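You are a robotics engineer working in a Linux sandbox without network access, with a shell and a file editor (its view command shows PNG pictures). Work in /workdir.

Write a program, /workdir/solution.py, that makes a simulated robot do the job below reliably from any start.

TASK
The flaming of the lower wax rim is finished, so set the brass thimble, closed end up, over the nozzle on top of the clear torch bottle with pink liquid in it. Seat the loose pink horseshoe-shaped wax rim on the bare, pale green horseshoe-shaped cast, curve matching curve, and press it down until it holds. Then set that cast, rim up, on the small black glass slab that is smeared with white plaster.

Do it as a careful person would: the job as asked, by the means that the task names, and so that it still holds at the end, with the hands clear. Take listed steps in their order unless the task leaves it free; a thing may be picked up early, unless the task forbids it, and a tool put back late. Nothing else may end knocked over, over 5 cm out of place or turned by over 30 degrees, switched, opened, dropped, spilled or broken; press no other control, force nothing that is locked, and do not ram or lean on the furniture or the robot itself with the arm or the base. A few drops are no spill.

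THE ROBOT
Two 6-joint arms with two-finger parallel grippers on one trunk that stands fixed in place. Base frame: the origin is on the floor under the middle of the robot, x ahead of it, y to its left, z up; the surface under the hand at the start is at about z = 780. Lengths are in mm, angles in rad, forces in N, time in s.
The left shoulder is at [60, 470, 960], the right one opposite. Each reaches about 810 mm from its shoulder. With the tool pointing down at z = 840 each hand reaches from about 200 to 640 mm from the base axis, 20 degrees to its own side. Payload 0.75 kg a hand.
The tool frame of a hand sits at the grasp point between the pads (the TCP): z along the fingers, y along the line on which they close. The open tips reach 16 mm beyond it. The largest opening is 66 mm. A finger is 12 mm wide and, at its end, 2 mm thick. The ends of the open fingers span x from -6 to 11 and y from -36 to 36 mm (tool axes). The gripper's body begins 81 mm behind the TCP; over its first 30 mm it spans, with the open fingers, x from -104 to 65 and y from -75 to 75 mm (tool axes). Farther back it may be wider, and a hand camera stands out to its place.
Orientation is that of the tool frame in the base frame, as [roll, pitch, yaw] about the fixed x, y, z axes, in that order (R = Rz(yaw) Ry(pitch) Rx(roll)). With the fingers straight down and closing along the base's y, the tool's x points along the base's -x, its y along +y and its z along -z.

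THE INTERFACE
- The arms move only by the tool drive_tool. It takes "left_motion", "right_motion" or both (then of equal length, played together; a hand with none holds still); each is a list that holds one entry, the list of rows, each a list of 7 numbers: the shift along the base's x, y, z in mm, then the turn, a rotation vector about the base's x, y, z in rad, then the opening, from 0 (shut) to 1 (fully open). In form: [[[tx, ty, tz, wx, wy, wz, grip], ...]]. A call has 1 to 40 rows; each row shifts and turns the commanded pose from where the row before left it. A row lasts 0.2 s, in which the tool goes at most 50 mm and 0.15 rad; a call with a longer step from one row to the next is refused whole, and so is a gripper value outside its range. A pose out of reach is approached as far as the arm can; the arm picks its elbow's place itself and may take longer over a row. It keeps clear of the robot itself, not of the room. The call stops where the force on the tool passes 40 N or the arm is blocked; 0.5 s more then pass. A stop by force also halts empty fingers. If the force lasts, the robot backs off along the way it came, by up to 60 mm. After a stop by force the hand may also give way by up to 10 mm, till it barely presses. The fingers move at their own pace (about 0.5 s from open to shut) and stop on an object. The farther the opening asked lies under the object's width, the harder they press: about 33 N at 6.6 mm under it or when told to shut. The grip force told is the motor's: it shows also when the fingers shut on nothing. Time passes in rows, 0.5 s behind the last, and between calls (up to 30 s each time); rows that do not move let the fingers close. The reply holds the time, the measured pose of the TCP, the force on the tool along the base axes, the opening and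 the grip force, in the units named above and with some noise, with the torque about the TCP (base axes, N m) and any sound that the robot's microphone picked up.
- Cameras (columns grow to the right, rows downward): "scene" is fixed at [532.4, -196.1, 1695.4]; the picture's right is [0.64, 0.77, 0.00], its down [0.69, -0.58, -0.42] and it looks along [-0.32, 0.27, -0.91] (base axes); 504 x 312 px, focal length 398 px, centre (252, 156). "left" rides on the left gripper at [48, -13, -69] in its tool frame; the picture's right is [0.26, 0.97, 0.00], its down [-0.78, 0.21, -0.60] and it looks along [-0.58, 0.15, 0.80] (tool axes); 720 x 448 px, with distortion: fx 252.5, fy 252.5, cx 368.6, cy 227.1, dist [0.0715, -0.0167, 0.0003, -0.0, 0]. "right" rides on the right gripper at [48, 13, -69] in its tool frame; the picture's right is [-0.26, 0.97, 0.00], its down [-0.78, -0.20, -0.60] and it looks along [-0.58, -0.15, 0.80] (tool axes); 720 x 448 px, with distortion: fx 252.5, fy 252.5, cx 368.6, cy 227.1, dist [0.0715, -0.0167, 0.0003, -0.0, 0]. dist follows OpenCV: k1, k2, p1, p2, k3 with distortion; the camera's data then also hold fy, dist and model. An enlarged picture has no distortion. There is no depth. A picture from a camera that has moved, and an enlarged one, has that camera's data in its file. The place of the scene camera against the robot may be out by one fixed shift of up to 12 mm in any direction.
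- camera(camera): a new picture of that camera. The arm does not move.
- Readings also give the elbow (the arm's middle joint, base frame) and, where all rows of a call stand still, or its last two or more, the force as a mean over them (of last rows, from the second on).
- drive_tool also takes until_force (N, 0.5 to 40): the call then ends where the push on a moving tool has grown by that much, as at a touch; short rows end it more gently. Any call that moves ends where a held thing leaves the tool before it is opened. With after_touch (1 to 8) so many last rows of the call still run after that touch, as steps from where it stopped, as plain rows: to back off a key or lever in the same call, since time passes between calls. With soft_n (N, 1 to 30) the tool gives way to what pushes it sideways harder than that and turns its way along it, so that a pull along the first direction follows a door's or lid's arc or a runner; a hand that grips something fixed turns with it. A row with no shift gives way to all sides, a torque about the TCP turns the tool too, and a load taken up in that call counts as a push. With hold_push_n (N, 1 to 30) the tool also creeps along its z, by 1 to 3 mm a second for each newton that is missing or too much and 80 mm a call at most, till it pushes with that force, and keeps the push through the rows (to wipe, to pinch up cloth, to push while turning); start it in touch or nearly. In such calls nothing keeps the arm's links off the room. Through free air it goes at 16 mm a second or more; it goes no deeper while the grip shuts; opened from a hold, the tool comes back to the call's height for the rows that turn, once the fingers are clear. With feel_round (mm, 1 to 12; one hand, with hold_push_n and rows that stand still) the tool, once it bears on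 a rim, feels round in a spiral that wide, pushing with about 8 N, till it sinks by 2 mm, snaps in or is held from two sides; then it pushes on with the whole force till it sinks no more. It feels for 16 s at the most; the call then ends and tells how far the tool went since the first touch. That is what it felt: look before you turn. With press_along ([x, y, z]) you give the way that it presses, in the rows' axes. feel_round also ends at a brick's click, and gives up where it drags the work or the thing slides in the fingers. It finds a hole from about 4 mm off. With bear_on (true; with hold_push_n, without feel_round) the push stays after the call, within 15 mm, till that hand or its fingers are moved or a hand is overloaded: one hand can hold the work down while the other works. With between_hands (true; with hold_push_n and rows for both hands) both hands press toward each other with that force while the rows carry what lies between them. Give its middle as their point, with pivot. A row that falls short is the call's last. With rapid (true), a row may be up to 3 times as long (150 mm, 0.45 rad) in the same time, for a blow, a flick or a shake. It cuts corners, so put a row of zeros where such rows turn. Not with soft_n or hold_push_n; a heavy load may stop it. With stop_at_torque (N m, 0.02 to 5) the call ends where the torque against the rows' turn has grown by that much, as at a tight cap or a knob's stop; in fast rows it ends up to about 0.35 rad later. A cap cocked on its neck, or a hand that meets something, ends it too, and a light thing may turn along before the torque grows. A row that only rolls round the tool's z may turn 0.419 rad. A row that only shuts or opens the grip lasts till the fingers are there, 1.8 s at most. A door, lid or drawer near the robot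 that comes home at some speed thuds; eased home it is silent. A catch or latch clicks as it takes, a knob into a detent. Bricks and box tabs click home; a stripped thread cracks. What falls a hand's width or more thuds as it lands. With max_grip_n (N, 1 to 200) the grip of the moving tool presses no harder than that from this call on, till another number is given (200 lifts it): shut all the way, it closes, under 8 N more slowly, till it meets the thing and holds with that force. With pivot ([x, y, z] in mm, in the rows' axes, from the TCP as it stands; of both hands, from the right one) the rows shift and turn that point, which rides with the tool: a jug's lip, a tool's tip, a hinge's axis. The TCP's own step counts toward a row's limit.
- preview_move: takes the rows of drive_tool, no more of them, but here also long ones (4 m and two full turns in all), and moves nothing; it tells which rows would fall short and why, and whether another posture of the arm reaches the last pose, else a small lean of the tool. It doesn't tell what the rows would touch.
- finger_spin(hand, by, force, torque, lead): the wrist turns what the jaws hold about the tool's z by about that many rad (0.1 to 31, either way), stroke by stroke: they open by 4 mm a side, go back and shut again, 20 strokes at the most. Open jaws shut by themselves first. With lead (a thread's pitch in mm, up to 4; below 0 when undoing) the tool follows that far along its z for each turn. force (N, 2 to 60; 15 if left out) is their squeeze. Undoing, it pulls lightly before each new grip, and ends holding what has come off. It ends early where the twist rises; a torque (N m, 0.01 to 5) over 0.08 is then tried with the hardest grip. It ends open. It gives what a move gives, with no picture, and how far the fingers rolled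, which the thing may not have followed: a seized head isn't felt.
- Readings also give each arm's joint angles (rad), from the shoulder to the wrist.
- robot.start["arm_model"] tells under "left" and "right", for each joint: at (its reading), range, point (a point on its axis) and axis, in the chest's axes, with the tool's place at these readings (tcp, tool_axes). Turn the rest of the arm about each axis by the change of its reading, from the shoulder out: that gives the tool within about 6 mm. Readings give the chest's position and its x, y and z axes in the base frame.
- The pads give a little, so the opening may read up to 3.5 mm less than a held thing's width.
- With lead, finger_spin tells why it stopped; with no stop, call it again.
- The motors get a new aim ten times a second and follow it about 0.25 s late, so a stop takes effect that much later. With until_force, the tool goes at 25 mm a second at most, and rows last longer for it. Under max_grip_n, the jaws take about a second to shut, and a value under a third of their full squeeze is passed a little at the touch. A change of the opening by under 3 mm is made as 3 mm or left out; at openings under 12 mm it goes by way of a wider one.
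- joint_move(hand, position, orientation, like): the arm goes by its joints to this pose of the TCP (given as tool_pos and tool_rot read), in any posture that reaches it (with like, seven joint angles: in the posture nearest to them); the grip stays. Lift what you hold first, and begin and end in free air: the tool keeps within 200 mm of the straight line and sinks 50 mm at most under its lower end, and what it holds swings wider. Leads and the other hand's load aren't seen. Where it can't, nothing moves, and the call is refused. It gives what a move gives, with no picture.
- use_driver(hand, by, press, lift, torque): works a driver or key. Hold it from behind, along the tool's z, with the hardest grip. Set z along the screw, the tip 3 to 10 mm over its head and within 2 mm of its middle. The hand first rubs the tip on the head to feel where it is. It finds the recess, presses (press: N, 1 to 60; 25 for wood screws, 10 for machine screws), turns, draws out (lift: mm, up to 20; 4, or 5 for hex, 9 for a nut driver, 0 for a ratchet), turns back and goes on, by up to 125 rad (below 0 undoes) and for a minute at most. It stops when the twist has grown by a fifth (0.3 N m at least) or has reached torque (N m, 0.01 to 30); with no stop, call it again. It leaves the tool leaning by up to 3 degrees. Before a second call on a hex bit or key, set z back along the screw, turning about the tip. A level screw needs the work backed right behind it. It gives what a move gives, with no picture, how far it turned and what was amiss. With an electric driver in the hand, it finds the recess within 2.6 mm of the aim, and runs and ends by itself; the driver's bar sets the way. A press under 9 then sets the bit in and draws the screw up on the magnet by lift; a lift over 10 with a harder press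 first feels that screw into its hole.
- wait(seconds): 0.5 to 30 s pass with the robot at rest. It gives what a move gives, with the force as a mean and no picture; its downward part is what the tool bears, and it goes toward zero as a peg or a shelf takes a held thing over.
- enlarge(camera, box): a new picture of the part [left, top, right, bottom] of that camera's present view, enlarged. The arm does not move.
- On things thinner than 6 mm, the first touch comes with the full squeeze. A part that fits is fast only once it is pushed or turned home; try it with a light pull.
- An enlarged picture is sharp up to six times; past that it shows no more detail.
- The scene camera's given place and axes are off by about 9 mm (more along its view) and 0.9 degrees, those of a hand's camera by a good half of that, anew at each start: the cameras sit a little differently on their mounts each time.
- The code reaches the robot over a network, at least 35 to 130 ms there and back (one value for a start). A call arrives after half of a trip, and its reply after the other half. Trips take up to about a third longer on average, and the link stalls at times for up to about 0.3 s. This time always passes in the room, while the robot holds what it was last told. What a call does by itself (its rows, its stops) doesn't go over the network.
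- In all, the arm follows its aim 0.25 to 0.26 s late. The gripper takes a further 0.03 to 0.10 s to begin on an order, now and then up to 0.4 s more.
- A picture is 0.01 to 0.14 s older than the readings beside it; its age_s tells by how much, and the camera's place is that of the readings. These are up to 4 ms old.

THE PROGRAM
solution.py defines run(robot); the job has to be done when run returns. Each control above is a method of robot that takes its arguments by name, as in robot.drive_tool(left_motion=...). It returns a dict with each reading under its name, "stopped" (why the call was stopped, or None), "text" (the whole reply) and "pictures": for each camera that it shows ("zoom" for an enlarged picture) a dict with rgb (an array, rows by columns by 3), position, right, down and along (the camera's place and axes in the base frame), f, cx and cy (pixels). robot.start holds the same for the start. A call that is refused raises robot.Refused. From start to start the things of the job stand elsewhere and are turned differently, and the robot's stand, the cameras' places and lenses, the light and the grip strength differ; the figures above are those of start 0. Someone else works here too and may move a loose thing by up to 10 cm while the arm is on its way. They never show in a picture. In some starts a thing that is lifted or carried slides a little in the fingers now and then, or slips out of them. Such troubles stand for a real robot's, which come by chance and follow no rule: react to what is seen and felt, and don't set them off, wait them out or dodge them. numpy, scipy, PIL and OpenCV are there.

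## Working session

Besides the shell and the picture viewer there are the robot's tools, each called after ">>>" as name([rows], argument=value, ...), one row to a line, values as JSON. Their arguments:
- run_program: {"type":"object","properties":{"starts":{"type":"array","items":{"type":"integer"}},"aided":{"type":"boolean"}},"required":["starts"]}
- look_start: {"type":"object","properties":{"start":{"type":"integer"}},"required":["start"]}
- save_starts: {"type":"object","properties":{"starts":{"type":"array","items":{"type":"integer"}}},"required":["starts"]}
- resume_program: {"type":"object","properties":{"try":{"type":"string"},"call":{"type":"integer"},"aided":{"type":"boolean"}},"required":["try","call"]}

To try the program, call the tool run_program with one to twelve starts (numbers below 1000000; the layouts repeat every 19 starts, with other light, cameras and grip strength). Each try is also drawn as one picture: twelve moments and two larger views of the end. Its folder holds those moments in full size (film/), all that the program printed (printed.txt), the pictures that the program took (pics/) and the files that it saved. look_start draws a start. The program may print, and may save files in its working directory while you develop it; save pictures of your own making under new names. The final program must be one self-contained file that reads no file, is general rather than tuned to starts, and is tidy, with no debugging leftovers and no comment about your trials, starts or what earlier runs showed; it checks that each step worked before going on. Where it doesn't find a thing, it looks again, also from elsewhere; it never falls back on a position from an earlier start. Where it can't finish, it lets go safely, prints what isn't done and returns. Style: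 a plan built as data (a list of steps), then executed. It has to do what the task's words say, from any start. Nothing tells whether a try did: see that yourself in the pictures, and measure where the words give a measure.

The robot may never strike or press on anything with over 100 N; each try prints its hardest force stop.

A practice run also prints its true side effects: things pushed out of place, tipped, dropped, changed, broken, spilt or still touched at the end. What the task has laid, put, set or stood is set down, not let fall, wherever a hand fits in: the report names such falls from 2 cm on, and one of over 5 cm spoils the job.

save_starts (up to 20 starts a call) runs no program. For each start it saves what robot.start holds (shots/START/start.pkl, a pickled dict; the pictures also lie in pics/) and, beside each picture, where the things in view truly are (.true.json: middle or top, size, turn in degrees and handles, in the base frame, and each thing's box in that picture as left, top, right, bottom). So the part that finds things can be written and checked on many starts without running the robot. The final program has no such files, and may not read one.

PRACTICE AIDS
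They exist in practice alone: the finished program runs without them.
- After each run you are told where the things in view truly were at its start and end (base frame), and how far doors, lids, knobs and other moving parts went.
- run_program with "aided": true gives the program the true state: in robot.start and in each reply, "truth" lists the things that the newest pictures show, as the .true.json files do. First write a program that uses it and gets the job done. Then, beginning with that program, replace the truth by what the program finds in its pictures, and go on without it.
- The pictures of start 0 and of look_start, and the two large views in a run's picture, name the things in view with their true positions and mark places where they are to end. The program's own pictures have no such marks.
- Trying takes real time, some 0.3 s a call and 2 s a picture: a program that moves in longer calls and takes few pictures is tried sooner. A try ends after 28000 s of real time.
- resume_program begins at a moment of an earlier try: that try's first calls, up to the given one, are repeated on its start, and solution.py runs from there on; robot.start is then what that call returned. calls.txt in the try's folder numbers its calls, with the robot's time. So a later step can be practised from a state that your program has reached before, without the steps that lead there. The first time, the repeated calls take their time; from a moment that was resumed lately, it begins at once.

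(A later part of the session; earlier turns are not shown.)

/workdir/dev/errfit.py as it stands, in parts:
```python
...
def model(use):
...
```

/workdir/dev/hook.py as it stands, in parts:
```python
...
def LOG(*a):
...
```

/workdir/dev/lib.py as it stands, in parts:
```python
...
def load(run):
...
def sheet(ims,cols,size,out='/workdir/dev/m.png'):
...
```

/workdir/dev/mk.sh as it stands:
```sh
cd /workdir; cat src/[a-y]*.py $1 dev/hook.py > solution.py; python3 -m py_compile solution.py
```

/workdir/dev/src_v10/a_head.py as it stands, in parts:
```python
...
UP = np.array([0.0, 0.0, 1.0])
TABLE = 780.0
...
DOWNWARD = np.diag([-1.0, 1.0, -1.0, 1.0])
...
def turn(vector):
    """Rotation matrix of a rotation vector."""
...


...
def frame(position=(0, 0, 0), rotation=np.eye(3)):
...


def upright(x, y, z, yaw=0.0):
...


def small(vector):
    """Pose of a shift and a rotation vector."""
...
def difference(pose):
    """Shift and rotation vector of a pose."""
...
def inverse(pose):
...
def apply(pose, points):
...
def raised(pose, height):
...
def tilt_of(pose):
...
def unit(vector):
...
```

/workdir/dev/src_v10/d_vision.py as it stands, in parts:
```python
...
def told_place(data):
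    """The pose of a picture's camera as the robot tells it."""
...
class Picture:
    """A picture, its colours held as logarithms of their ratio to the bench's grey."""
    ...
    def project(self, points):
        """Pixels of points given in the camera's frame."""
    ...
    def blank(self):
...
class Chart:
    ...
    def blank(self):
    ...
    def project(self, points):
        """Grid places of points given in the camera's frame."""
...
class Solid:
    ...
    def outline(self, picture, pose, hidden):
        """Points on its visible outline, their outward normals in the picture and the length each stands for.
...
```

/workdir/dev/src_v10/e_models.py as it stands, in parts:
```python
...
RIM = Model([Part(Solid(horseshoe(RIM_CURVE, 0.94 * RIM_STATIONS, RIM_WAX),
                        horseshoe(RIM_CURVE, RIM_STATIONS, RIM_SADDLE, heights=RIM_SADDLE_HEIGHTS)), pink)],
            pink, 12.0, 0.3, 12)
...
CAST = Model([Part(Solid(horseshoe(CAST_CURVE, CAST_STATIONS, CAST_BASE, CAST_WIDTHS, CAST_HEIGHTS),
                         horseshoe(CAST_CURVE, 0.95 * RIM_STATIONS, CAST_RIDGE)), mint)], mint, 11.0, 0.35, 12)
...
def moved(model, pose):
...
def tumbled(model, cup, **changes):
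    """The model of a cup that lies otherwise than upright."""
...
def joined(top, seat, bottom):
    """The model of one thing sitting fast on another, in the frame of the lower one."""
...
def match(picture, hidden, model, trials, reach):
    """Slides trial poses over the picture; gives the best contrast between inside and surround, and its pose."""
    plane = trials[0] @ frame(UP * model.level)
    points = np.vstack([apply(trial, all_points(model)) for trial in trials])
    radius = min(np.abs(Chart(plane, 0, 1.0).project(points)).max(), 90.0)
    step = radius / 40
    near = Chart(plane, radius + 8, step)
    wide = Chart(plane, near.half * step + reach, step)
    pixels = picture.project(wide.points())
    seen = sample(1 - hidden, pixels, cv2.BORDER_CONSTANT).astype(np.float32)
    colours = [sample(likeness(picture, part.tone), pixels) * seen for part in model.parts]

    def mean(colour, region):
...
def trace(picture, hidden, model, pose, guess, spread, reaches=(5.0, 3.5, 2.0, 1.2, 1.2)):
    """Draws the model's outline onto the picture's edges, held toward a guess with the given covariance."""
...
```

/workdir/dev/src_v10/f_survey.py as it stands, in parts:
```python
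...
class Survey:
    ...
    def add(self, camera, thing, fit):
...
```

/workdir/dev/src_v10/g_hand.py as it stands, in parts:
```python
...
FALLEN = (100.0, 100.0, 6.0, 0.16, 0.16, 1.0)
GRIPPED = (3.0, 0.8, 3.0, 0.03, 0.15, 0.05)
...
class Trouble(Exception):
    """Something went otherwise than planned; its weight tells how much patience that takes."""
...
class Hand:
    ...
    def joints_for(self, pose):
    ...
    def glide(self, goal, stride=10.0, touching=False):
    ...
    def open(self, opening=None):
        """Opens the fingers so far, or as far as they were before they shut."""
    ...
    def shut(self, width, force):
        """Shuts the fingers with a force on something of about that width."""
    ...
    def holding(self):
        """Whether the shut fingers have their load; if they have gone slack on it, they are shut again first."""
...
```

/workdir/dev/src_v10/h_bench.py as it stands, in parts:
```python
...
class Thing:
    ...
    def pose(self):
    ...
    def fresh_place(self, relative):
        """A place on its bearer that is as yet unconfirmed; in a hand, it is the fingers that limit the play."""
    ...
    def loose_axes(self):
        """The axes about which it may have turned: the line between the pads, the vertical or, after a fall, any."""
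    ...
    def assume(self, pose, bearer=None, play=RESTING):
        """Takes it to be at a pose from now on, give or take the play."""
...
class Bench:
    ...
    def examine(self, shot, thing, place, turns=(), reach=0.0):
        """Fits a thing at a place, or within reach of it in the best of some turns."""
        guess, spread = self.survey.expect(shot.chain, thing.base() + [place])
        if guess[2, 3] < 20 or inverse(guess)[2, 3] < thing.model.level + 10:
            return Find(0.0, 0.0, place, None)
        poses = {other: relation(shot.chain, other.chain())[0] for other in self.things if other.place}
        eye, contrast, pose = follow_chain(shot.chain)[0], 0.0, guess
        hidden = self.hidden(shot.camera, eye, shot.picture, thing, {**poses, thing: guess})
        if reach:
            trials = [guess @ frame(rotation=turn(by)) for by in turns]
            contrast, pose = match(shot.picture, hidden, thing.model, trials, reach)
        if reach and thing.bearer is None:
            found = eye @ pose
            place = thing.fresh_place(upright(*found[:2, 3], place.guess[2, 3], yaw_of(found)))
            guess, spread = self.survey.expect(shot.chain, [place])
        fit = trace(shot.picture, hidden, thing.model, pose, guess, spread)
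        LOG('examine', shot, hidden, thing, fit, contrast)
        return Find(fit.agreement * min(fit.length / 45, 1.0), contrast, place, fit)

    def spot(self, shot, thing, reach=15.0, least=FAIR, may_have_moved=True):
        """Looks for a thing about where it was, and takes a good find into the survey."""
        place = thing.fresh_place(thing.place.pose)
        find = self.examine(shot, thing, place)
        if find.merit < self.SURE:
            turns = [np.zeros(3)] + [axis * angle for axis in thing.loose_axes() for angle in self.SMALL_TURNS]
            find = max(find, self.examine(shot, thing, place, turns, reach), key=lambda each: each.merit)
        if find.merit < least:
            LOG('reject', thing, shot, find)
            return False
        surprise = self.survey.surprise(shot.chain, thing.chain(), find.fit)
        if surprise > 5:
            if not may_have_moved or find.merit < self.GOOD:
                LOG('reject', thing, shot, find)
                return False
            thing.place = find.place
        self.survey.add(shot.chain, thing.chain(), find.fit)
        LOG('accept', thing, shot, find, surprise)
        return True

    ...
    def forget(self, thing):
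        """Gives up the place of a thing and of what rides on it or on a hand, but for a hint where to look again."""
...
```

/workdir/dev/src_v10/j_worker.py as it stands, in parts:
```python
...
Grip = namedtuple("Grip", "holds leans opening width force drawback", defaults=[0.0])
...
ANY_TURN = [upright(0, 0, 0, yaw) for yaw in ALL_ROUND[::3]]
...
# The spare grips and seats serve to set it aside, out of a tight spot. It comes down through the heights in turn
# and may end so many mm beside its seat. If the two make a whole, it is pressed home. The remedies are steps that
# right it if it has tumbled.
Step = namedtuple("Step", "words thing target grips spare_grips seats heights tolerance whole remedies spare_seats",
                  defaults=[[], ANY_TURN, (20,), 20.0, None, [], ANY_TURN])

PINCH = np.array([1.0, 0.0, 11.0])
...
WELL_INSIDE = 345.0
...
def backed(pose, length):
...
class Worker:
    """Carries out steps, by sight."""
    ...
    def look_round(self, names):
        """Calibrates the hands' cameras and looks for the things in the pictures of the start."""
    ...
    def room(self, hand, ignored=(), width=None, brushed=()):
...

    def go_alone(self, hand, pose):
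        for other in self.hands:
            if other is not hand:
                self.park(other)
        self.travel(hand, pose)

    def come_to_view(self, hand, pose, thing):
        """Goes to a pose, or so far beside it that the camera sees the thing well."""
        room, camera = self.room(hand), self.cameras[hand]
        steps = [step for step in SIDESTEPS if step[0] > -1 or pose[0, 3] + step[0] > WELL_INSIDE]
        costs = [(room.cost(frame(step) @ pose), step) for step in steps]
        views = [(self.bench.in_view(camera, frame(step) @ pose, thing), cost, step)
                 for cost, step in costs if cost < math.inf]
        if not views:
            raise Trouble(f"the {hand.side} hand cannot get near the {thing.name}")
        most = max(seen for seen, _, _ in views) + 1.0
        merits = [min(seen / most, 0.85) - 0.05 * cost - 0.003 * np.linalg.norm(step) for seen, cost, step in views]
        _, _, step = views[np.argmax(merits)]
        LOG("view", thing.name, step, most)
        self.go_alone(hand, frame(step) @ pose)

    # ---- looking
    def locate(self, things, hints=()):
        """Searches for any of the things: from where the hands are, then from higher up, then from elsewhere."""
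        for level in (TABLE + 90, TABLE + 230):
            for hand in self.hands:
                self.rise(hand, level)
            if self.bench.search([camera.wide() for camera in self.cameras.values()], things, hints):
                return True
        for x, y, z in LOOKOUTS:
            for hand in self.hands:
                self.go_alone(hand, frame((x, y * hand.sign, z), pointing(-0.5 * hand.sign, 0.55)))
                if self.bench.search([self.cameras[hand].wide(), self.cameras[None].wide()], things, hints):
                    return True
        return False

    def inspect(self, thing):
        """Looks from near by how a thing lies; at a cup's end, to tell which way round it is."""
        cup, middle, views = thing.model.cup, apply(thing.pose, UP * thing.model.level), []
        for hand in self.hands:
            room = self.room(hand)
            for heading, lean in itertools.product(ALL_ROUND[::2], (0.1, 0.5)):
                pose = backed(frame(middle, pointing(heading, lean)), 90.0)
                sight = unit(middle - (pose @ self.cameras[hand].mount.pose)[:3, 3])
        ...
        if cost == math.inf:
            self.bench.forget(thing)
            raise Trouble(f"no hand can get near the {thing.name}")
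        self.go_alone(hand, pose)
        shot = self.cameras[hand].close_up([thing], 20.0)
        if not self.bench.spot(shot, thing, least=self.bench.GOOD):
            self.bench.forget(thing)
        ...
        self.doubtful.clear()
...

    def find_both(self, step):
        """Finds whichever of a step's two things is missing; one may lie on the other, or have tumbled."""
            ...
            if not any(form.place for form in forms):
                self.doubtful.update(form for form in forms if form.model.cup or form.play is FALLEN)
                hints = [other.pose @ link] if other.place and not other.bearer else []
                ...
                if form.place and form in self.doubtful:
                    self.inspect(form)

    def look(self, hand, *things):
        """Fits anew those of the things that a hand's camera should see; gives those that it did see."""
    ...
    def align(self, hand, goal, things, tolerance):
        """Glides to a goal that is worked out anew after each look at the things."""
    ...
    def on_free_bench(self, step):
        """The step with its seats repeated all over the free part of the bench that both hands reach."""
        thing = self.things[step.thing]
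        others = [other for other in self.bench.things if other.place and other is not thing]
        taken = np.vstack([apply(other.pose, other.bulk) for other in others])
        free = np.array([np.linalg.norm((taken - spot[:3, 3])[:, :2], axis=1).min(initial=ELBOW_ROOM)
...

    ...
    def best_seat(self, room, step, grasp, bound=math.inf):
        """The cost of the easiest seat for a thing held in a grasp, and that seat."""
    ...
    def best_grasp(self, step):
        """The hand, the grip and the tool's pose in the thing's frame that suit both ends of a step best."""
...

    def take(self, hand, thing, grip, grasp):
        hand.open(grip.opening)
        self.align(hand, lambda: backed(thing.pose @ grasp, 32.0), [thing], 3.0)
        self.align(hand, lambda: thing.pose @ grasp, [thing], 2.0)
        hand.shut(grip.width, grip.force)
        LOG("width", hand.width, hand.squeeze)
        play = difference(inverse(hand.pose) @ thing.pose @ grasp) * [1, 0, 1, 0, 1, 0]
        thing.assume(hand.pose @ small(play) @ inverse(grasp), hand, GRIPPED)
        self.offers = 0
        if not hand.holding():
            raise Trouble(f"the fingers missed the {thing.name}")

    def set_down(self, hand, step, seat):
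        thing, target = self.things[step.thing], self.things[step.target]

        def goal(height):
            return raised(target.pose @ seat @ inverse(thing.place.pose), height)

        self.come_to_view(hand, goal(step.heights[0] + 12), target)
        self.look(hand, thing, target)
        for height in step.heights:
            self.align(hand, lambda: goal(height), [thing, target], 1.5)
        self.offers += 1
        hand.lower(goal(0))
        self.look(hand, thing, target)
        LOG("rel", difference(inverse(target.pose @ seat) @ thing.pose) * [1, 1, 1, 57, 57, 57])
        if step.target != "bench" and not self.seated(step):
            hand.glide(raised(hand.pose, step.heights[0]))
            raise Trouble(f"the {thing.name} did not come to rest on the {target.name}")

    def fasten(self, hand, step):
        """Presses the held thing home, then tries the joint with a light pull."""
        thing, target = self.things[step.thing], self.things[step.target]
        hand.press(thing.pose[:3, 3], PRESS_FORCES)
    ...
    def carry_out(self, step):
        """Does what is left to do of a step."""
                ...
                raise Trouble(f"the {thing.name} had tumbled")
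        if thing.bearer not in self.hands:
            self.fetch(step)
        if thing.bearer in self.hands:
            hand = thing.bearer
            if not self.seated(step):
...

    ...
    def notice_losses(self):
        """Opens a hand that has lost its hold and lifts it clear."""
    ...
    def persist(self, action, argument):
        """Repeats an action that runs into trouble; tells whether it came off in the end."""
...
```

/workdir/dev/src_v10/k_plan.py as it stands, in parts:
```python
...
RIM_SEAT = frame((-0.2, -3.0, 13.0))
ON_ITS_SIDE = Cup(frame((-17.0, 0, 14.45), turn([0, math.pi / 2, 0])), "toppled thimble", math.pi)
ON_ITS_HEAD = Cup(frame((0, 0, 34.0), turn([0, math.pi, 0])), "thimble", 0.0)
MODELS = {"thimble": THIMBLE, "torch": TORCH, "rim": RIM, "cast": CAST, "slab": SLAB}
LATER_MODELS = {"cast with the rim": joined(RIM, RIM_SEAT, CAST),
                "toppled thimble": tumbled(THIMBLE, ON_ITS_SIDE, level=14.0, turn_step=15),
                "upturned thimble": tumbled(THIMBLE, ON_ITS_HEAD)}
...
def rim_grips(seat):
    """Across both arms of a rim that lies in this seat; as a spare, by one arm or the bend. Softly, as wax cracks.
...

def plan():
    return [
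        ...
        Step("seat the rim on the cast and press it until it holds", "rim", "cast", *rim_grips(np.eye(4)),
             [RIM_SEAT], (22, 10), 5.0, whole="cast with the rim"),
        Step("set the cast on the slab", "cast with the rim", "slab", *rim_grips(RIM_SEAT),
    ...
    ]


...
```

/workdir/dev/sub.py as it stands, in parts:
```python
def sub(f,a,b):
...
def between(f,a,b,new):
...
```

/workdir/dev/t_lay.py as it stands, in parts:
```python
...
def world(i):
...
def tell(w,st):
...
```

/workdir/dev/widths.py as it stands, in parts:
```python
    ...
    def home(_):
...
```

```bash
cd /workdir/dev; cat > t_flip.py <<'E'
from lib import *
FL=moved(RIM,frame((0,0,20.8),turn([0,math.pi,0])))
def pic(d,n):
    f=glob.glob(f'/workdir/runs/{d}/pics/{n:03d}_*.png')[0]; j=json.load(open(f[:-3]+'json')); j=j.get('camera',j) if 'along' not in j else j
    j['rgb']=cv2.imread(f)[...,::-1].copy(); return j
def both(j,P):
    p=Picture(j,np.median(j['rgb'].reshape(-1,3),0)+8); C=told_place(j); out=[]; ims=[]
    for m in (RIM,FL):
        g=inverse(C)@P; c,pose=match(p,p.blank(),m,[g@upright(0,0,0,a) for a in np.arange(-.6,.6,.1)],30)
        S=np.diag(np.array([50,50,8,.16,.16,1])**2); f=trace(p,p.blank(),m,pose,pose,S)
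        out.append(f'con {c:.2f} ag {f.agreement:.2f} tilt {tilt_of(C@f.pose)*57:.0f} z {(C@f.pose)[2,3]:.0f}')
        im=j['rgb'].copy(); X,_,_=m.parts[0].solid.outline(p,f.pose,p.blank())
        for a in p.project(apply(f.pose,X)): cv2.circle(im,tuple((a*8).astype(int)),12,(0,255,255),-1,cv2.LINE_AA,3)
        ims.append(im)
    e=inverse(inverse(C)@P)[:3,3]; print(f'view {math.degrees(math.acos(unit(e)[2])):.0f} az {math.degrees(math.atan2(e[1],e[0])):.0f}',' | '.join(out)); return ims
if __name__=='__main__':
    ims=[]
    for n in (64,69,71,76,89,93): ims+=both(pic('045_start302',n),upright(329,-47,TABLE,math.radians(116)))
    for n in (44,46): ims+=both(pic('045_start302',n),upright(344,-30,TABLE,math.radians(-90)))
    sheet(ims[:8],4,(360,230))
E
python3 t_flip.py
```

```text
view 16 az 90 con 0.71 ag 0.70 tilt 14 z 782 | con 0.79 ag 0.99 tilt 0 z 777
view 8 az -39 con 0.66 ag 0.89 tilt 10 z 791 | con 0.80 ag 0.95 tilt 5 z 781
view 11 az -60 con 0.74 ag 0.87 tilt 12 z 789 | con 0.81 ag 0.94 tilt 6 z 779
view 22 az -63 con 0.74 ag 0.48 tilt 5 z 785 | con 0.76 ag 0.92 tilt 3 z 777
view 11 az 105 con 0.85 ag 0.93 tilt 1 z 798 | con 0.86 ag 0.99 tilt 1 z 783
view 15 az 94 con 0.71 ag 0.74 tilt 12 z 782 | con 0.79 ag 0.99 tilt 0 z 777
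view 33 az -81 con 0.68 ag 1.00 tilt 4 z 788 | con 0.72 ag 0.64 tilt 4 z 782
view 32 az -75 con 0.67 ag 1.00 tilt 4 z 788 | con 0.72 ag 0.62 tilt 4 z 779
```

View /workdir/dev/m.png

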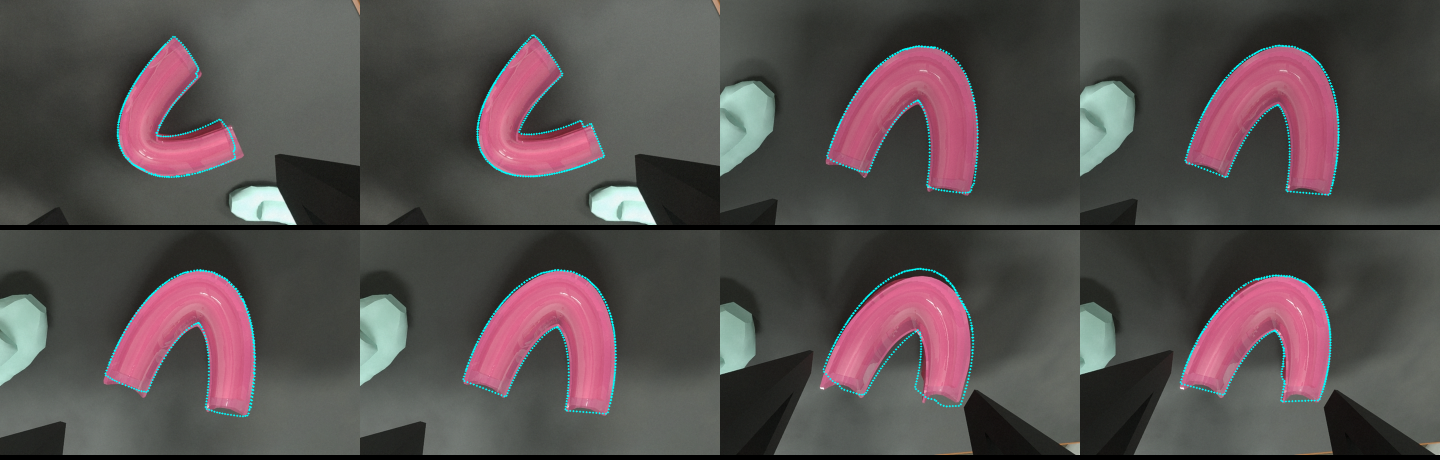

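```bash
cd /workdir/dev; cat > /tmp/e.py <<'E'
import sys; sys.path.insert(0,'/workdir/dev')
from sub import *
sub('e_models.py','''    plane = trials[0] @ frame(UP * model.level)
''','''    plane = trials[0] @ frame(UP * model.level)
    plane = plane if inverse(plane)[2, 3] > 0 else plane @ DOWNWARD
''')
sub('h_bench.py','inverse(guess)[2, 3] < thing.model.level + 10:','abs(inverse(guess)[2, 3] - thing.model.level) < 10:')
between('h_bench.py','    def spot(self','        if find.merit < least:','''    def refit(self, shot, thing, reach=15.0):
        """Fits a thing where it was or, if that is not convincing, within reach of there."""
        place = thing.fresh_place(thing.place.pose)
        find = self.examine(shot, thing, place)
        if find.merit >= self.SURE:
            return find
        turns = [np.zeros(3)] + [axis * angle for axis in thing.loose_axes() for angle in self.SMALL_TURNS]
        return max(find, self.examine(shot, thing, place, turns, reach), key=lambda each: each.merit)

    def likeliest(self, shot, thing, forms):
        """Puts in a thing's place that one of its forms which a picture bears out best."""
        pose, merits, thing.place = thing.pose, {}, None
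        for form in forms:
            form.assume(pose, play=FALLEN)
            merits[form], form.place = self.refit(shot, form).merit, None
        LOG("forms", {form.name: round(float(merit), 2) for form, merit in merits.items()})
        best = max(forms, key=merits.get)
        best.assume(pose, play=FALLEN)
        return best

    def spot(self, shot, thing, reach=15.0, least=FAIR, may_have_moved=True):
        """Looks for a thing about where it was, and takes a good find into the survey."""
        find = self.refit(shot, thing, reach)
''')
sub('j_worker.py','''# and may end so many mm beside its seat. If the two make a whole, it is pressed home. The remedies are steps that
# right it if it has tumbled.
Step = namedtuple("Step", "words thing target grips spare_grips seats heights tolerance whole remedies spare_seats",
                  defaults=[[], ANY_TURN, (20,), 20.0, None, [], ANY_TURN])
''','''# and may end so many mm beside its seat. If the two make a whole, it is pressed home. The remedies are steps that
# right it if it has tumbled. If there are seats aloft, the other hand first holds it out there, by a spare grip.
Step = namedtuple("Step", "words thing target grips spare_grips seats heights tolerance whole remedies spare_seats "
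                  "seats_aloft", defaults=[[], ANY_TURN, (20,), 20.0, None, [], ANY_TURN, []])
''')
sub('j_worker.py','''    def inspect(self, thing):
        """Looks from near by how a thing lies; at a cup's end, to tell which way round it is."""''','''    def inspect(self, thing, forms):
        """Looks from near by how and in which form a thing lies; at a cup's end, to tell which way round it is."""''')
sub('j_worker.py','ALL_ROUND[::2], (0.1, 0.5)','ALL_ROUND[::2], (0.2, 0.5)')
sub('j_worker.py','''        if not self.bench.spot(shot, thing, least=self.bench.GOOD):''','''        thing = thing if cup else self.bench.likeliest(shot, thing, forms)
        if not self.bench.spot(shot, thing, least=self.bench.GOOD):''')
sub('j_worker.py','if form.model.cup or form.play is FALLEN','if len(forms) > 1 or form.play is FALLEN')
sub('j_worker.py','self.inspect(form)','self.inspect(form, forms)')
sub('j_worker.py','''                self.bench.forget(thing)
                raise Trouble(f"the {thing.name} is not where it was")
        return seen''','''                if thing.bearer not in self.hands:
                    self.bench.forget(thing)
                raise Trouble(f"the {thing.name} is not where it was")
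        return seen''')
sub('j_worker.py','''            for hand in self.hands:
                fetch =''','''            for hand in (each for each in self.hands if each is not thing.bearer):
                fetch =''')
between('j_worker.py','    def take(self','    def set_down','''    def take(self, hand, thing, grip, grasp):
        """Takes a thing from where it lies or from the other hand."""
        giver = thing.bearer if thing.bearer in self.hands else None
        hand.open(grip.opening)
        self.align(hand, lambda: backed(thing.pose @ grasp, 32.0), [thing], 3.0)
        self.align(hand, lambda: thing.pose @ grasp, [thing], 2.0)
        hand.shut(grip.width, grip.force)
        LOG("width", hand.width, hand.squeeze)
        self.offers, held = 0, hand.holding()
        if held or not giver:
            play = difference(inverse(hand.pose) @ thing.pose @ grasp) * [1, 0, 1, 0, 1, 0]
            thing.assume(hand.pose @ small(play) @ inverse(grasp), hand, GRIPPED)
        if not held:
            raise Trouble(f"the fingers missed the {thing.name}")
        if giver:
            giver.open()
            giver.glide(backed(giver.pose, 55.0))

    def hold_out(self, step):
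        """Holds the thing out for the other hand; gives the step with those holds that are left free."""
        thing, offer = self.things[step.thing], Step("hold out", step.thing, "bench", step.spare_grips,
                                                     seats=step.seats_aloft)
        self.fetch(offer)
        hand, grasp = thing.bearer, inverse(thing.place.pose)
        _, seat = self.best_seat(self.room(hand), offer, grasp)
        if seat is None:
            raise Trouble(f"the {hand.side} hand cannot hold the {thing.name} out")
        self.go_alone(hand, self.things["bench"].pose @ seat @ grasp)
        self.look(hand, thing)
        free = [[hold for hold in grip.holds if math.dist(hold[0], apply(grasp, PINCH)) > 30] for grip in step.grips]
        return step._replace(grips=[grip._replace(holds=holds) for grip, holds in zip(step.grips, free)])

''')
sub('j_worker.py','''    def go_alone(self, hand, pose):
        for other in self.hands:
            if other is not hand:''','''    def go_alone(self, hand, pose):
        """Goes to a pose once the other hand, unless it holds something, is out of the way."""
        for other in self.hands:
            if other is not hand and other.grip > 0:''')
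sub('k_plan.py','''LATER_MODELS = {"cast with the rim": joined(RIM, RIM_SEAT, CAST),
''','''LATER_MODELS = {"cast with the rim": joined(RIM, RIM_SEAT, CAST), "upturned rim": moved(RIM, RIM_UPTURNED),
''')
sub('k_plan.py','''ON_ITS_SIDE = Cup''','''RIM_UPTURNED = raised(DOWNWARD, 20.8)
ON_ITS_SIDE = Cup''')
sub('k_plan.py','''def plan():''','''def turning_over():
    """The step in which one hand holds the upturned rim out on edge, and the other takes it from its top."""
    by_an_arm = rim_grips(np.eye(4))[1][:2]
    holds = [(point * [1, 1, -1] + RIM_UPTURNED[:3, 3], heading) for grip in by_an_arm for point, heading in grip.holds]
    from_its_top = Grip(holds, math.pi + np.array([0.0, 0.25, -0.25]), 32.0, 12.0, 11)
    aloft = [frame((WELL_INSIDE, 0, 250), turn([side * math.pi / 2, 0, 0])) @ each
             for side in (1, -1) for each in ANY_TURN[::4]]
    return Step("turn the rim over", "upturned rim", "bench", [from_its_top],
                [grip._replace(opening=36.0, width=19.0) for grip in by_an_arm],
                [each @ RIM_UPTURNED for each in ANY_TURN], seats_aloft=aloft)


def plan():''')
sub('k_plan.py','whole="cast with the rim"),','whole="cast with the rim", remedies=[turning_over()]),')
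E
python3 /tmp/e.py; cat > t_pass.py <<'E'
from t_lay import *
w=world(17); L,R=w.hands; u=w.things['upturned rim']; w.things['rim'].place=None
u.assume(upright(329,-47,TABLE,math.radians(116))); st=w.on_free_bench(turning_over())
offer=Step('',st.thing,'bench',st.spare_grips,seats=st.seats_aloft); print(tell(w,offer))
h,g,gr=w.best_grasp(offer); c,seat=w.best_seat(w.room(h,[u]),offer,gr); P=w.things['bench'].pose@seat; h.joints=h.joints_for(P@gr); print(c,h.joints,h.pose); u.assume(P,h,GRIPPED)
st=st._replace(grips=[g._replace(holds=[x for x in g.holds if math.dist(x[0],apply(gr,PINCH))>30]) for g in st.grips])
h2,g,gr=w.best_grasp(st); print(h2.side,h2.joints_for(P@gr),P@gr,gr)
E
python3 t_pass.py
```

```text
[[102, 78], [-78, -102], [0, -180]]
r op36 d2 lean 0.40 gap 34
0.8171388120710906 [0.68 0.26 1.68 1.36 0.91 1.62] [[   0.2     0.98   -0.08  366.72]
 [   0.39    0.      0.92  -26.03]
 [   0.9    -0.22   -0.38 1048.54]
 [   0.      0.      0.      1.  ]]
left [0.82 0.17 1.92 1.83 0.7  0.82] [[  -0.21   -0.98    0.05  323.66]
 [  -0.25   -0.     -0.97    5.61]
 [   0.95   -0.22   -0.24 1046.99]
 [   0.      0.      0.      1.  ]] [[ -0.21  -0.98   0.05 -21.34]
 [  0.95  -0.22  -0.24  16.99]
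 [  0.25   0.     0.97  -5.61]
 [  0.     0.     0.     1.  ]]
```

```bash
cd /workdir/dev; cat > /tmp/e.py <<'E'
import sys; sys.path.insert(0,'/workdir/dev')
from sub import *
sub('j_worker.py','''        """Goes to a pose once the other hand, unless it holds something, is out of the way."""
        for other in self.hands:
            if other is not hand and other.grip > 0:''','''        for other in self.hands:
            if other is not hand:''')
sub('j_worker.py','''        self.go_alone(hand, frame(step) @ pose)
''','''        go = self.travel if thing.bearer in self.hands else self.go_alone
        go(hand, frame(step) @ pose)
''')
E
python3 /tmp/e.py; cat > flip.py <<'E'


# dev only: lays the rim upside down and lets the program go on from there
def run(robot):
    steps, w = plan(), Worker(robot, {**MODELS, **LATER_MODELS})
    w.look_round(MODELS); rim = w.things['rim']; t = turning_over()
    back = t._replace(thing='rim', grips=[t.grips[0]._replace(opening=36.0, width=19.0)], spare_grips=rim_grips(np.eye(4))[1][:2])
    def flip(_):
        w.notice_losses(); w.find_both(back); w.carry_out(w.on_free_bench(back))
    print('laid upside down', w.persist(flip, None)); LOG('TEXT', 'FLIPPED')
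    w.bench.forget(rim); w.done.add(steps[0].words); print(w.persist(w.advance, steps[:2]))
E
bash mk.sh dev/flip.py
```

```text
(no output)
```

>>> run_program(starts=[17,10])

```text
start 17: the program ran to its end; ended at 268 s after 234 calls; force stops 0; side effects: none; picture: runs/046_start17/film.png
truly, at the start (base frame, mm): tall snuffing thimble middle [267.0, -206.0, 797.0], turned -113.0 degrees; torch head middle [467.0, -126.0, 916.0], turned -41.0 degrees; lower jaw cast middle [326.0, 81.0, 791.0], turned -128.0 degrees; mixing slab middle [508.0, 73.0, 782.0], turned 105.0 degrees; lower wax rim middle [344.0, -30.0, 790.0], turned -90.0 degrees; alcohol torch middle [467.0, -126.0, 843.0], turned -41.0 degrees; plaster lump middle [475.0, 99.0, 789.0], turned 108.0 degrees; hot rim plate middle [570.0, -184.0, 789.0], turned -87.0 degrees
truly, at the end (base frame, mm): tall snuffing thimble middle [267.0, -206.0, 797.0], turned -113.0 degrees; torch head middle [467.0, -126.0, 916.0], turned -41.0 degrees; lower jaw cast middle [326.0, 79.0, 791.0], turned -128.0 degrees; mixing slab middle [508.0, 73.0, 782.0], turned 105.0 degrees; lower wax rim middle [322.0, 83.0, 804.0], turned -129.0 degrees; alcohol torch middle [467.0, -126.0, 843.0], turned -41.0 degrees; sponge middle [555.0, -400.0, 796.0]; plaster lump middle [475.0, 99.0, 789.0], turned 108.0 degrees
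truly, parts that move: tooth box lid turns from 0 (shut) to 170 (open) degrees: -0 at the start, -0 to -0 on the way, -0 at the end; pliers handle turns from 0 (shut) to -22 (open) degrees: 0 at the start, 0 to 0 on the way, 0 at the end
stopped in row 18 (right hand): the held thing left the tool; the commanded pose is now the measured one
no hand can take the rim to the bench
no hand can take the rim to the bench
no hand can take the rim to the bench
no hand can take the rim to the bench
no hand can take the rim to the bench
no hand can take the rim to the bench
laid upside down False
True

start 10: the program ran to its end; ended at 251 s after 204 calls; force stops 0; side effects: none; picture: runs/046_start10/film.png
truly, at the start (base frame, mm): tall snuffing thimble middle [372.0, -84.0, 797.0], turned 132.0 degrees; torch head middle [401.0, -193.0, 916.0], turned 62.0 degrees; lower jaw cast middle [318.0, 251.0, 791.0], turned -13.0 degrees; mixing slab middle [469.0, 158.0, 782.0], turned 137.0 degrees; plaster lump middle [427.0, 163.0, 789.0], turned 140.0 degrees; lower wax rim middle [344.0, 20.0, 790.0], turned -90.0 degrees; alcohol torch middle [401.0, -193.0, 843.0], turned 62.0 degrees; hot rim plate middle [570.0, -134.0, 789.0], turned -87.0 degrees
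truly, at the end (base frame, mm): tall snuffing thimble middle [372.0, -84.0, 797.0], turned 132.0 degrees; torch head middle [401.0, -193.0, 916.0], turned 62.0 degrees; lower jaw cast middle [317.0, 251.0, 791.0], turned -13.0 degrees; mixing slab middle [469.0, 158.0, 782.0], turned 137.0 degrees; lower wax rim middle [315.0, 246.0, 804.0], turned -13.0 degrees; alcohol torch middle [401.0, -193.0, 843.0], turned 62.0 degrees; plaster lump middle [427.0, 163.0, 789.0], turned 140.0 degrees; sponge middle [555.0, -350.0, 796.0]
truly, parts that move: tooth box lid turns from 0 (shut) to 170 (open) degrees: -0 at the start, -0 to -0 on the way, -0 at the end; tooth box lid turns from 0 (shut) to 170 (open) degrees: -0 at the start, -0 to -0 on the way, -0 at the end; tooth box lid turns from 0 (shut) to 170 (open) degrees: -0 at the start, -0 to -0 on the way, -0 at the end; pliers handle turns from 0 (shut) to -22 (open) degrees: 0 at the start, 0 to 0 on the way, 0 at the end
no hand can take the rim to the bench
no hand can take the rim to the bench
no hand can take the rim to the bench
no hand can take the rim to the bench
no hand can take the rim to the bench
no hand can take the rim to the bench
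laid upside down False
True
```

```bash
cd /workdir/dev; cat > /tmp/e.py <<'E'
import sys; sys.path.insert(0,'/workdir/dev')
from sub import *
sub('j_worker.py','''        thing = self.things[step.thing]
        hand, grip, grasp = self.best_grasp(step)
''','''        thing = self.things[step.thing]
        hand, grip, grasp = self.best_grasp(self.hold_out(step) if step.seats_aloft else step)
''')
E
python3 /tmp/e.py; bash mk.sh dev/flip.py; grep -B8 -m1 STOP ../runs/046_start17/dev.txt | cut -c1-220
```

```text
[16] follow right 1 [  4.4   6.  -16.1   0.5  15.4   4.2] [ 0.2 -1.5  1.3  3.2  2.9  0.2] [-1.1 -0.2  0.4]
[17] accept v020 rim right merit 0.94 con 0.00 ag 0.94 len 279 sur 1.56 at [342.  -30.4 790.7] yaw -90.3 tilt 0.2
[17] align [ 0.7 -0.5  0.5  0.   0.3 -0.1]
[18] width 10.70 7.30
[19] follow right 3 [  0.5 -27.6 -19.2  -3.2  56.5  -1.2] [ 0.7 11.4 -0.9 -3.2 -0.8 -1. ] [-0.5 -0.9 -5.6]
[20] accept v021 rim right merit 0.86 con 0.00 ag 0.86 len 130 sur 0.43 at [341.5 -30.6 809.2] yaw -89.8 tilt 1.8 rel [-17.9 -17.2  27.9] miss [-0.  -0.1 -0.6  1.7 -0.1  0.4]
[20] view bench [0. 0. 0.] 1.00
[20] route right 826.88 0 18.71 32.00
[21] STOP stopped in row 18 (right hand): the held thing left the tool; the commanded pose is now the measured one [322.9 -92.7 838.2]
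```

>>> run_program(starts=[17,10])

```text
start 17: the program crashed; ended at 446 s after 277 calls; force stops 0; side effects: lower rim tipped; picture: runs/047_start17/film.png
truly, at the start (base frame, mm): tall snuffing thimble middle [267.0, -206.0, 797.0], turned -113.0 degrees; torch head middle [467.0, -126.0, 916.0], turned -41.0 degrees; lower jaw cast middle [326.0, 81.0, 791.0], turned -128.0 degrees; mixing slab middle [508.0, 73.0, 782.0], turned 105.0 degrees; lower wax rim middle [344.0, -30.0, 790.0], turned -90.0 degrees; alcohol torch middle [467.0, -126.0, 843.0], turned -41.0 degrees; plaster lump middle [475.0, 99.0, 789.0], turned 108.0 degrees; hot rim plate middle [570.0, -184.0, 789.0], turned -87.0 degrees
truly, at the end (base frame, mm): tall snuffing thimble middle [267.0, -206.0, 797.0], turned -113.0 degrees; torch head middle [467.0, -126.0, 916.0], turned -41.0 degrees; lower jaw cast middle [326.0, 81.0, 791.0], turned -128.0 degrees; mixing slab middle [508.0, 73.0, 782.0], turned 105.0 degrees; lower wax rim middle [287.0, -71.0, 790.0], turned 105.0 degrees; alcohol torch middle [467.0, -126.0, 843.0], turned -41.0 degrees; plaster lump middle [475.0, 99.0, 789.0], turned 108.0 degrees; hot rim plate middle [570.0, -184.0, 789.0], turned -87.0 degrees; wax stick middle [679.0, 193.0, 785.0], turned -117.0 degrees; wax stick middle [694.0, 189.0, 786.0], turned -120.0 degrees
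truly, parts that move: tooth box lid turns from 0 (shut) to 170 (open) degrees: -0 at the start, -0 to -0 on the way, -0 at the end; tooth box lid turns from 0 (shut) to 170 (open) degrees: -0 at the start, -0 to -0 on the way, -0 at the end; tooth box lid turns from 0 (shut) to 170 (open) degrees: -0 at the start, -0 to -0 on the way, -0 at the end; top drawer slides from 0 (shut) to 320 (open) mm: 0 at the start, 0 to 0 on the way, 0 at the end; curing box door turns from 0 (shut) to 115 (open) degrees: 0 at the start, 0 to 0 on the way, 0 at the end; rag wheel turns from 0 (shut) to 360 (open) degrees: 0 at the start, 0 to 0 on the way, 0 at the end; kitchen scale tare button slides from 0 (shut) to 2 (open) mm: -0 at the start, -0 to -0 on the way, -0 at the end; start button slides from 0 (shut) to 3 (open) mm: -0 at the start, -0 to -0 on the way, -0 at the end
annot reach that far
the right arm cannot reach that far
the rim is not where it was
the right arm cannot reach that far
the rim is not where it was
the right arm cannot reach that far
the fingers missed the rim
the rim is not where it was
the right arm cannot reach that far
the rim is not where it was
the right arm cannot reach that far
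the fingers missed the rim
the rim is not where it was
the right arm cannot reach that far
the rim is not where it was
the rim is not where it was
laid upside down False
Traceback (most recent call last):
  File "solution.py", line 1769, in run
    try: plain_run(rb)
         ~~~~~~~~~^^^^
  File "solution.py", line 1717, in run
    w.bench.forget(rim); w.done.add(steps[0].words); print(w.persist(w.advance, steps[:2]))
                                                           ~~~~~~~~~^^^^^^^^^^^^^^^^^^^^^^
  File "solution.py", line 1599, in persist
    action(argument)
    ~~~~~~^^^^^^^^^^
  File "solution.py", line 1571, in advance
    self.carry_out(step)
    ~~~~~~~~~~~~~~^^^^^^
  File "solution.py", line 1519, in carry_out
    self.find_both(step)
    ~~~~~~~~~~~~~~^^^^^^
  File "solution.py", line 1309, in find_both
    if not self.locate(forms, [hint for hint in hints if hint[2, 3] > TABLE - 5]):
           ~~~~~~~~~~~^^^^^^^^^^^^^^^^^^^^^^^^^^^^^^^^^^^^^^^^^^^^^^^^^^^^^^^^^^^
  File "solution.py", line 1266, in locate
    if self.bench.search([camera.wide() for camera in self.cameras.values()], things, hints):
       ~~~~~~~~~~~~~~~~~^^^^^^^^^^^^^^^^^^^^^^^^^^^^^^^^^^^^^^^^^^^^^^^^^^^^^^^^^^^^^^^^^^^^
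  File "solution.py", line 1050, in search
    if score > 0.13 and self.spot(shot.camera.close_up([thing], 20.0), thing, least=self.GOOD):
                        ~~~~~~~~~^^^^^^^^^^^^^^^^^^^^^^^^^^^^^^^^^^^^^^^^^^^^^^^^^^^^^^^^^^^^^
  File "solution.py", line 1021, in spot
    LOG('accept', thing, shot, find, surprise)
    ~~~^^^^^^^^^^^^^^^^^^^^^^^^^^^^^^^^^^^^^^^
  File "solution.py", line 1744, in LOG
    P = thing.pose; T = DEV['truth'].get(TN[thing.name]); mid = {'thimble': 17, 'torch': 63, 'rim': 10.4, 'cast': 10.5, 'slab': 2.5, 'cast with the rim': 10.5, 'toppled thimble': 14.45, 'upturned thimble': 17}[thing.name]
                                         ~~^^^^^^^^^^^^
KeyError: 'upturned rim'

start 10: the program crashed; ended at 533 s after 301 calls; force stops 0; side effects: lower rim tipped; picture: runs/047_start10/film.png
truly, at the start (base frame, mm): tall snuffing thimble middle [372.0, -84.0, 797.0], turned 132.0 degrees; torch head middle [401.0, -193.0, 916.0], turned 62.0 degrees; lower jaw cast middle [318.0, 251.0, 791.0], turned -13.0 degrees; mixing slab middle [469.0, 158.0, 782.0], turned 137.0 degrees; plaster lump middle [427.0, 163.0, 789.0], turned 140.0 degrees; lower wax rim middle [344.0, 20.0, 790.0], turned -90.0 degrees; alcohol torch middle [401.0, -193.0, 843.0], turned 62.0 degrees; hot rim plate middle [570.0, -134.0, 789.0], turned -87.0 degrees
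truly, at the end (base frame, mm): tall snuffing thimble middle [372.0, -84.0, 797.0], turned 132.0 degrees; torch head middle [401.0, -193.0, 916.0], turned 62.0 degrees; lower jaw cast middle [318.0, 251.0, 791.0], turned -13.0 degrees; mixing slab middle [469.0, 158.0, 782.0], turned 137.0 degrees; lower wax rim middle [298.0, -38.0, 790.0], turned 140.0 degrees; alcohol torch middle [401.0, -193.0, 843.0], turned 62.0 degrees; plaster lump middle [427.0, 163.0, 789.0], turned 140.0 degrees; hot rim plate middle [570.0, -134.0, 789.0], turned -87.0 degrees; sponge middle [555.0, -350.0, 796.0]
truly, parts that move: tooth box lid turns from 0 (shut) to 170 (open) degrees: -0 at the start, -0 to -0 on the way, -0 at the end; dial turns from 0 (shut) to 355 (open) degrees: 0 at the start, 0 to 0 on the way, 0 at the end; top drawer slides from 0 (shut) to 320 (open) mm: 0 at the start, 0 to 0 on the way, 0 at the end; curing box door turns from 0 (shut) to 115 (open) degrees: 0 at the start, 0 to 0 on the way, 0 at the end; kitchen scale tare button slides from 0 (shut) to 2 (open) mm: -0 at the start, -0 to -0 on the way, -0 at the end; rag wheel turns from 0 (shut) to 360 (open) degrees: 0 at the start, 0 to 0 on the way, 0 at the end; start button slides from 0 (shut) to 3 (open) mm: -0 at the start, -0 to -0 on the way, -0 at the end
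here it was
the rim is not where it was
the rim is not where it was
the rim is not where it was
the rim is not where it was
the rim is not where it was
the rim is not where it was
the rim is not where it was
the rim is not where it was
the rim is not where it was
the rim is not where it was
the rim is not where it was
the rim is not where it was
the rim is not where it was
the fingers missed the rim
the rim is not where it was
the rim is not where it was
the rim is not where it was
laid upside down False
Traceback (most recent call last):
  File "solution.py", line 1769, in run
    try: plain_run(rb)
         ~~~~~~~~~^^^^
  File "solution.py", line 1717, in run
    w.bench.forget(rim); w.done.add(steps[0].words); print(w.persist(w.advance, steps[:2]))
                                                           ~~~~~~~~~^^^^^^^^^^^^^^^^^^^^^^
  File "solution.py", line 1599, in persist
    action(argument)
    ~~~~~~^^^^^^^^^^
  File "solution.py", line 1571, in advance
    self.carry_out(step)
    ~~~~~~~~~~~~~~^^^^^^
  File "solution.py", line 1519, in carry_out
    self.find_both(step)
    ~~~~~~~~~~~~~~^^^^^^
  File "solution.py", line 1309, in find_both
    if not self.locate(forms, [hint for hint in hints if hint[2, 3] > TABLE - 5]):
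           ~~~~~~~~~~~^^^^^^^^^^^^^^^^^^^^^^^^^^^^^^^^^^^^^^^^^^^^^^^^^^^^^^^^^^^
  File "solution.py", line 1266, in locate
    if self.bench.search([camera.wide() for camera in self.cameras.values()], things, hints):
       ~~~~~~~~~~~~~~~~~^^^^^^^^^^^^^^^^^^^^^^^^^^^^^^^^^^^^^^^^^^^^^^^^^^^^^^^^^^^^^^^^^^^^
  File "solution.py", line 1050, in search
    if score > 0.13 and self.spot(shot.camera.close_up([thing], 20.0), thing, least=self.GOOD):
                        ~~~~~~~~~^^^^^^^^^^^^^^^^^^^^^^^^^^^^^^^^^^^^^^^^^^^^^^^^^^^^^^^^^^^^^
  File "solution.py", line 1021, in spot
    LOG('accept', thing, shot, find, surprise)
    ~~~^^^^^^^^^^^^^^^^^^^^^^^^^^^^^^^^^^^^^^^
  File "solution.py", line 1744, in LOG
    P = thing.pose; T = DEV['truth'].get(TN[thing.name]); mid = {'thimble': 17, 'torch': 63, 'rim': 10.4, 'cast': 10.5, 'slab': 2.5, 'cast with the rim': 10.5, 'toppled thimble': 14.45, 'upturned thimble': 17}[thing.name]
                                         ~~^^^^^^^^^^^^
KeyError: 'upturned rim'
```

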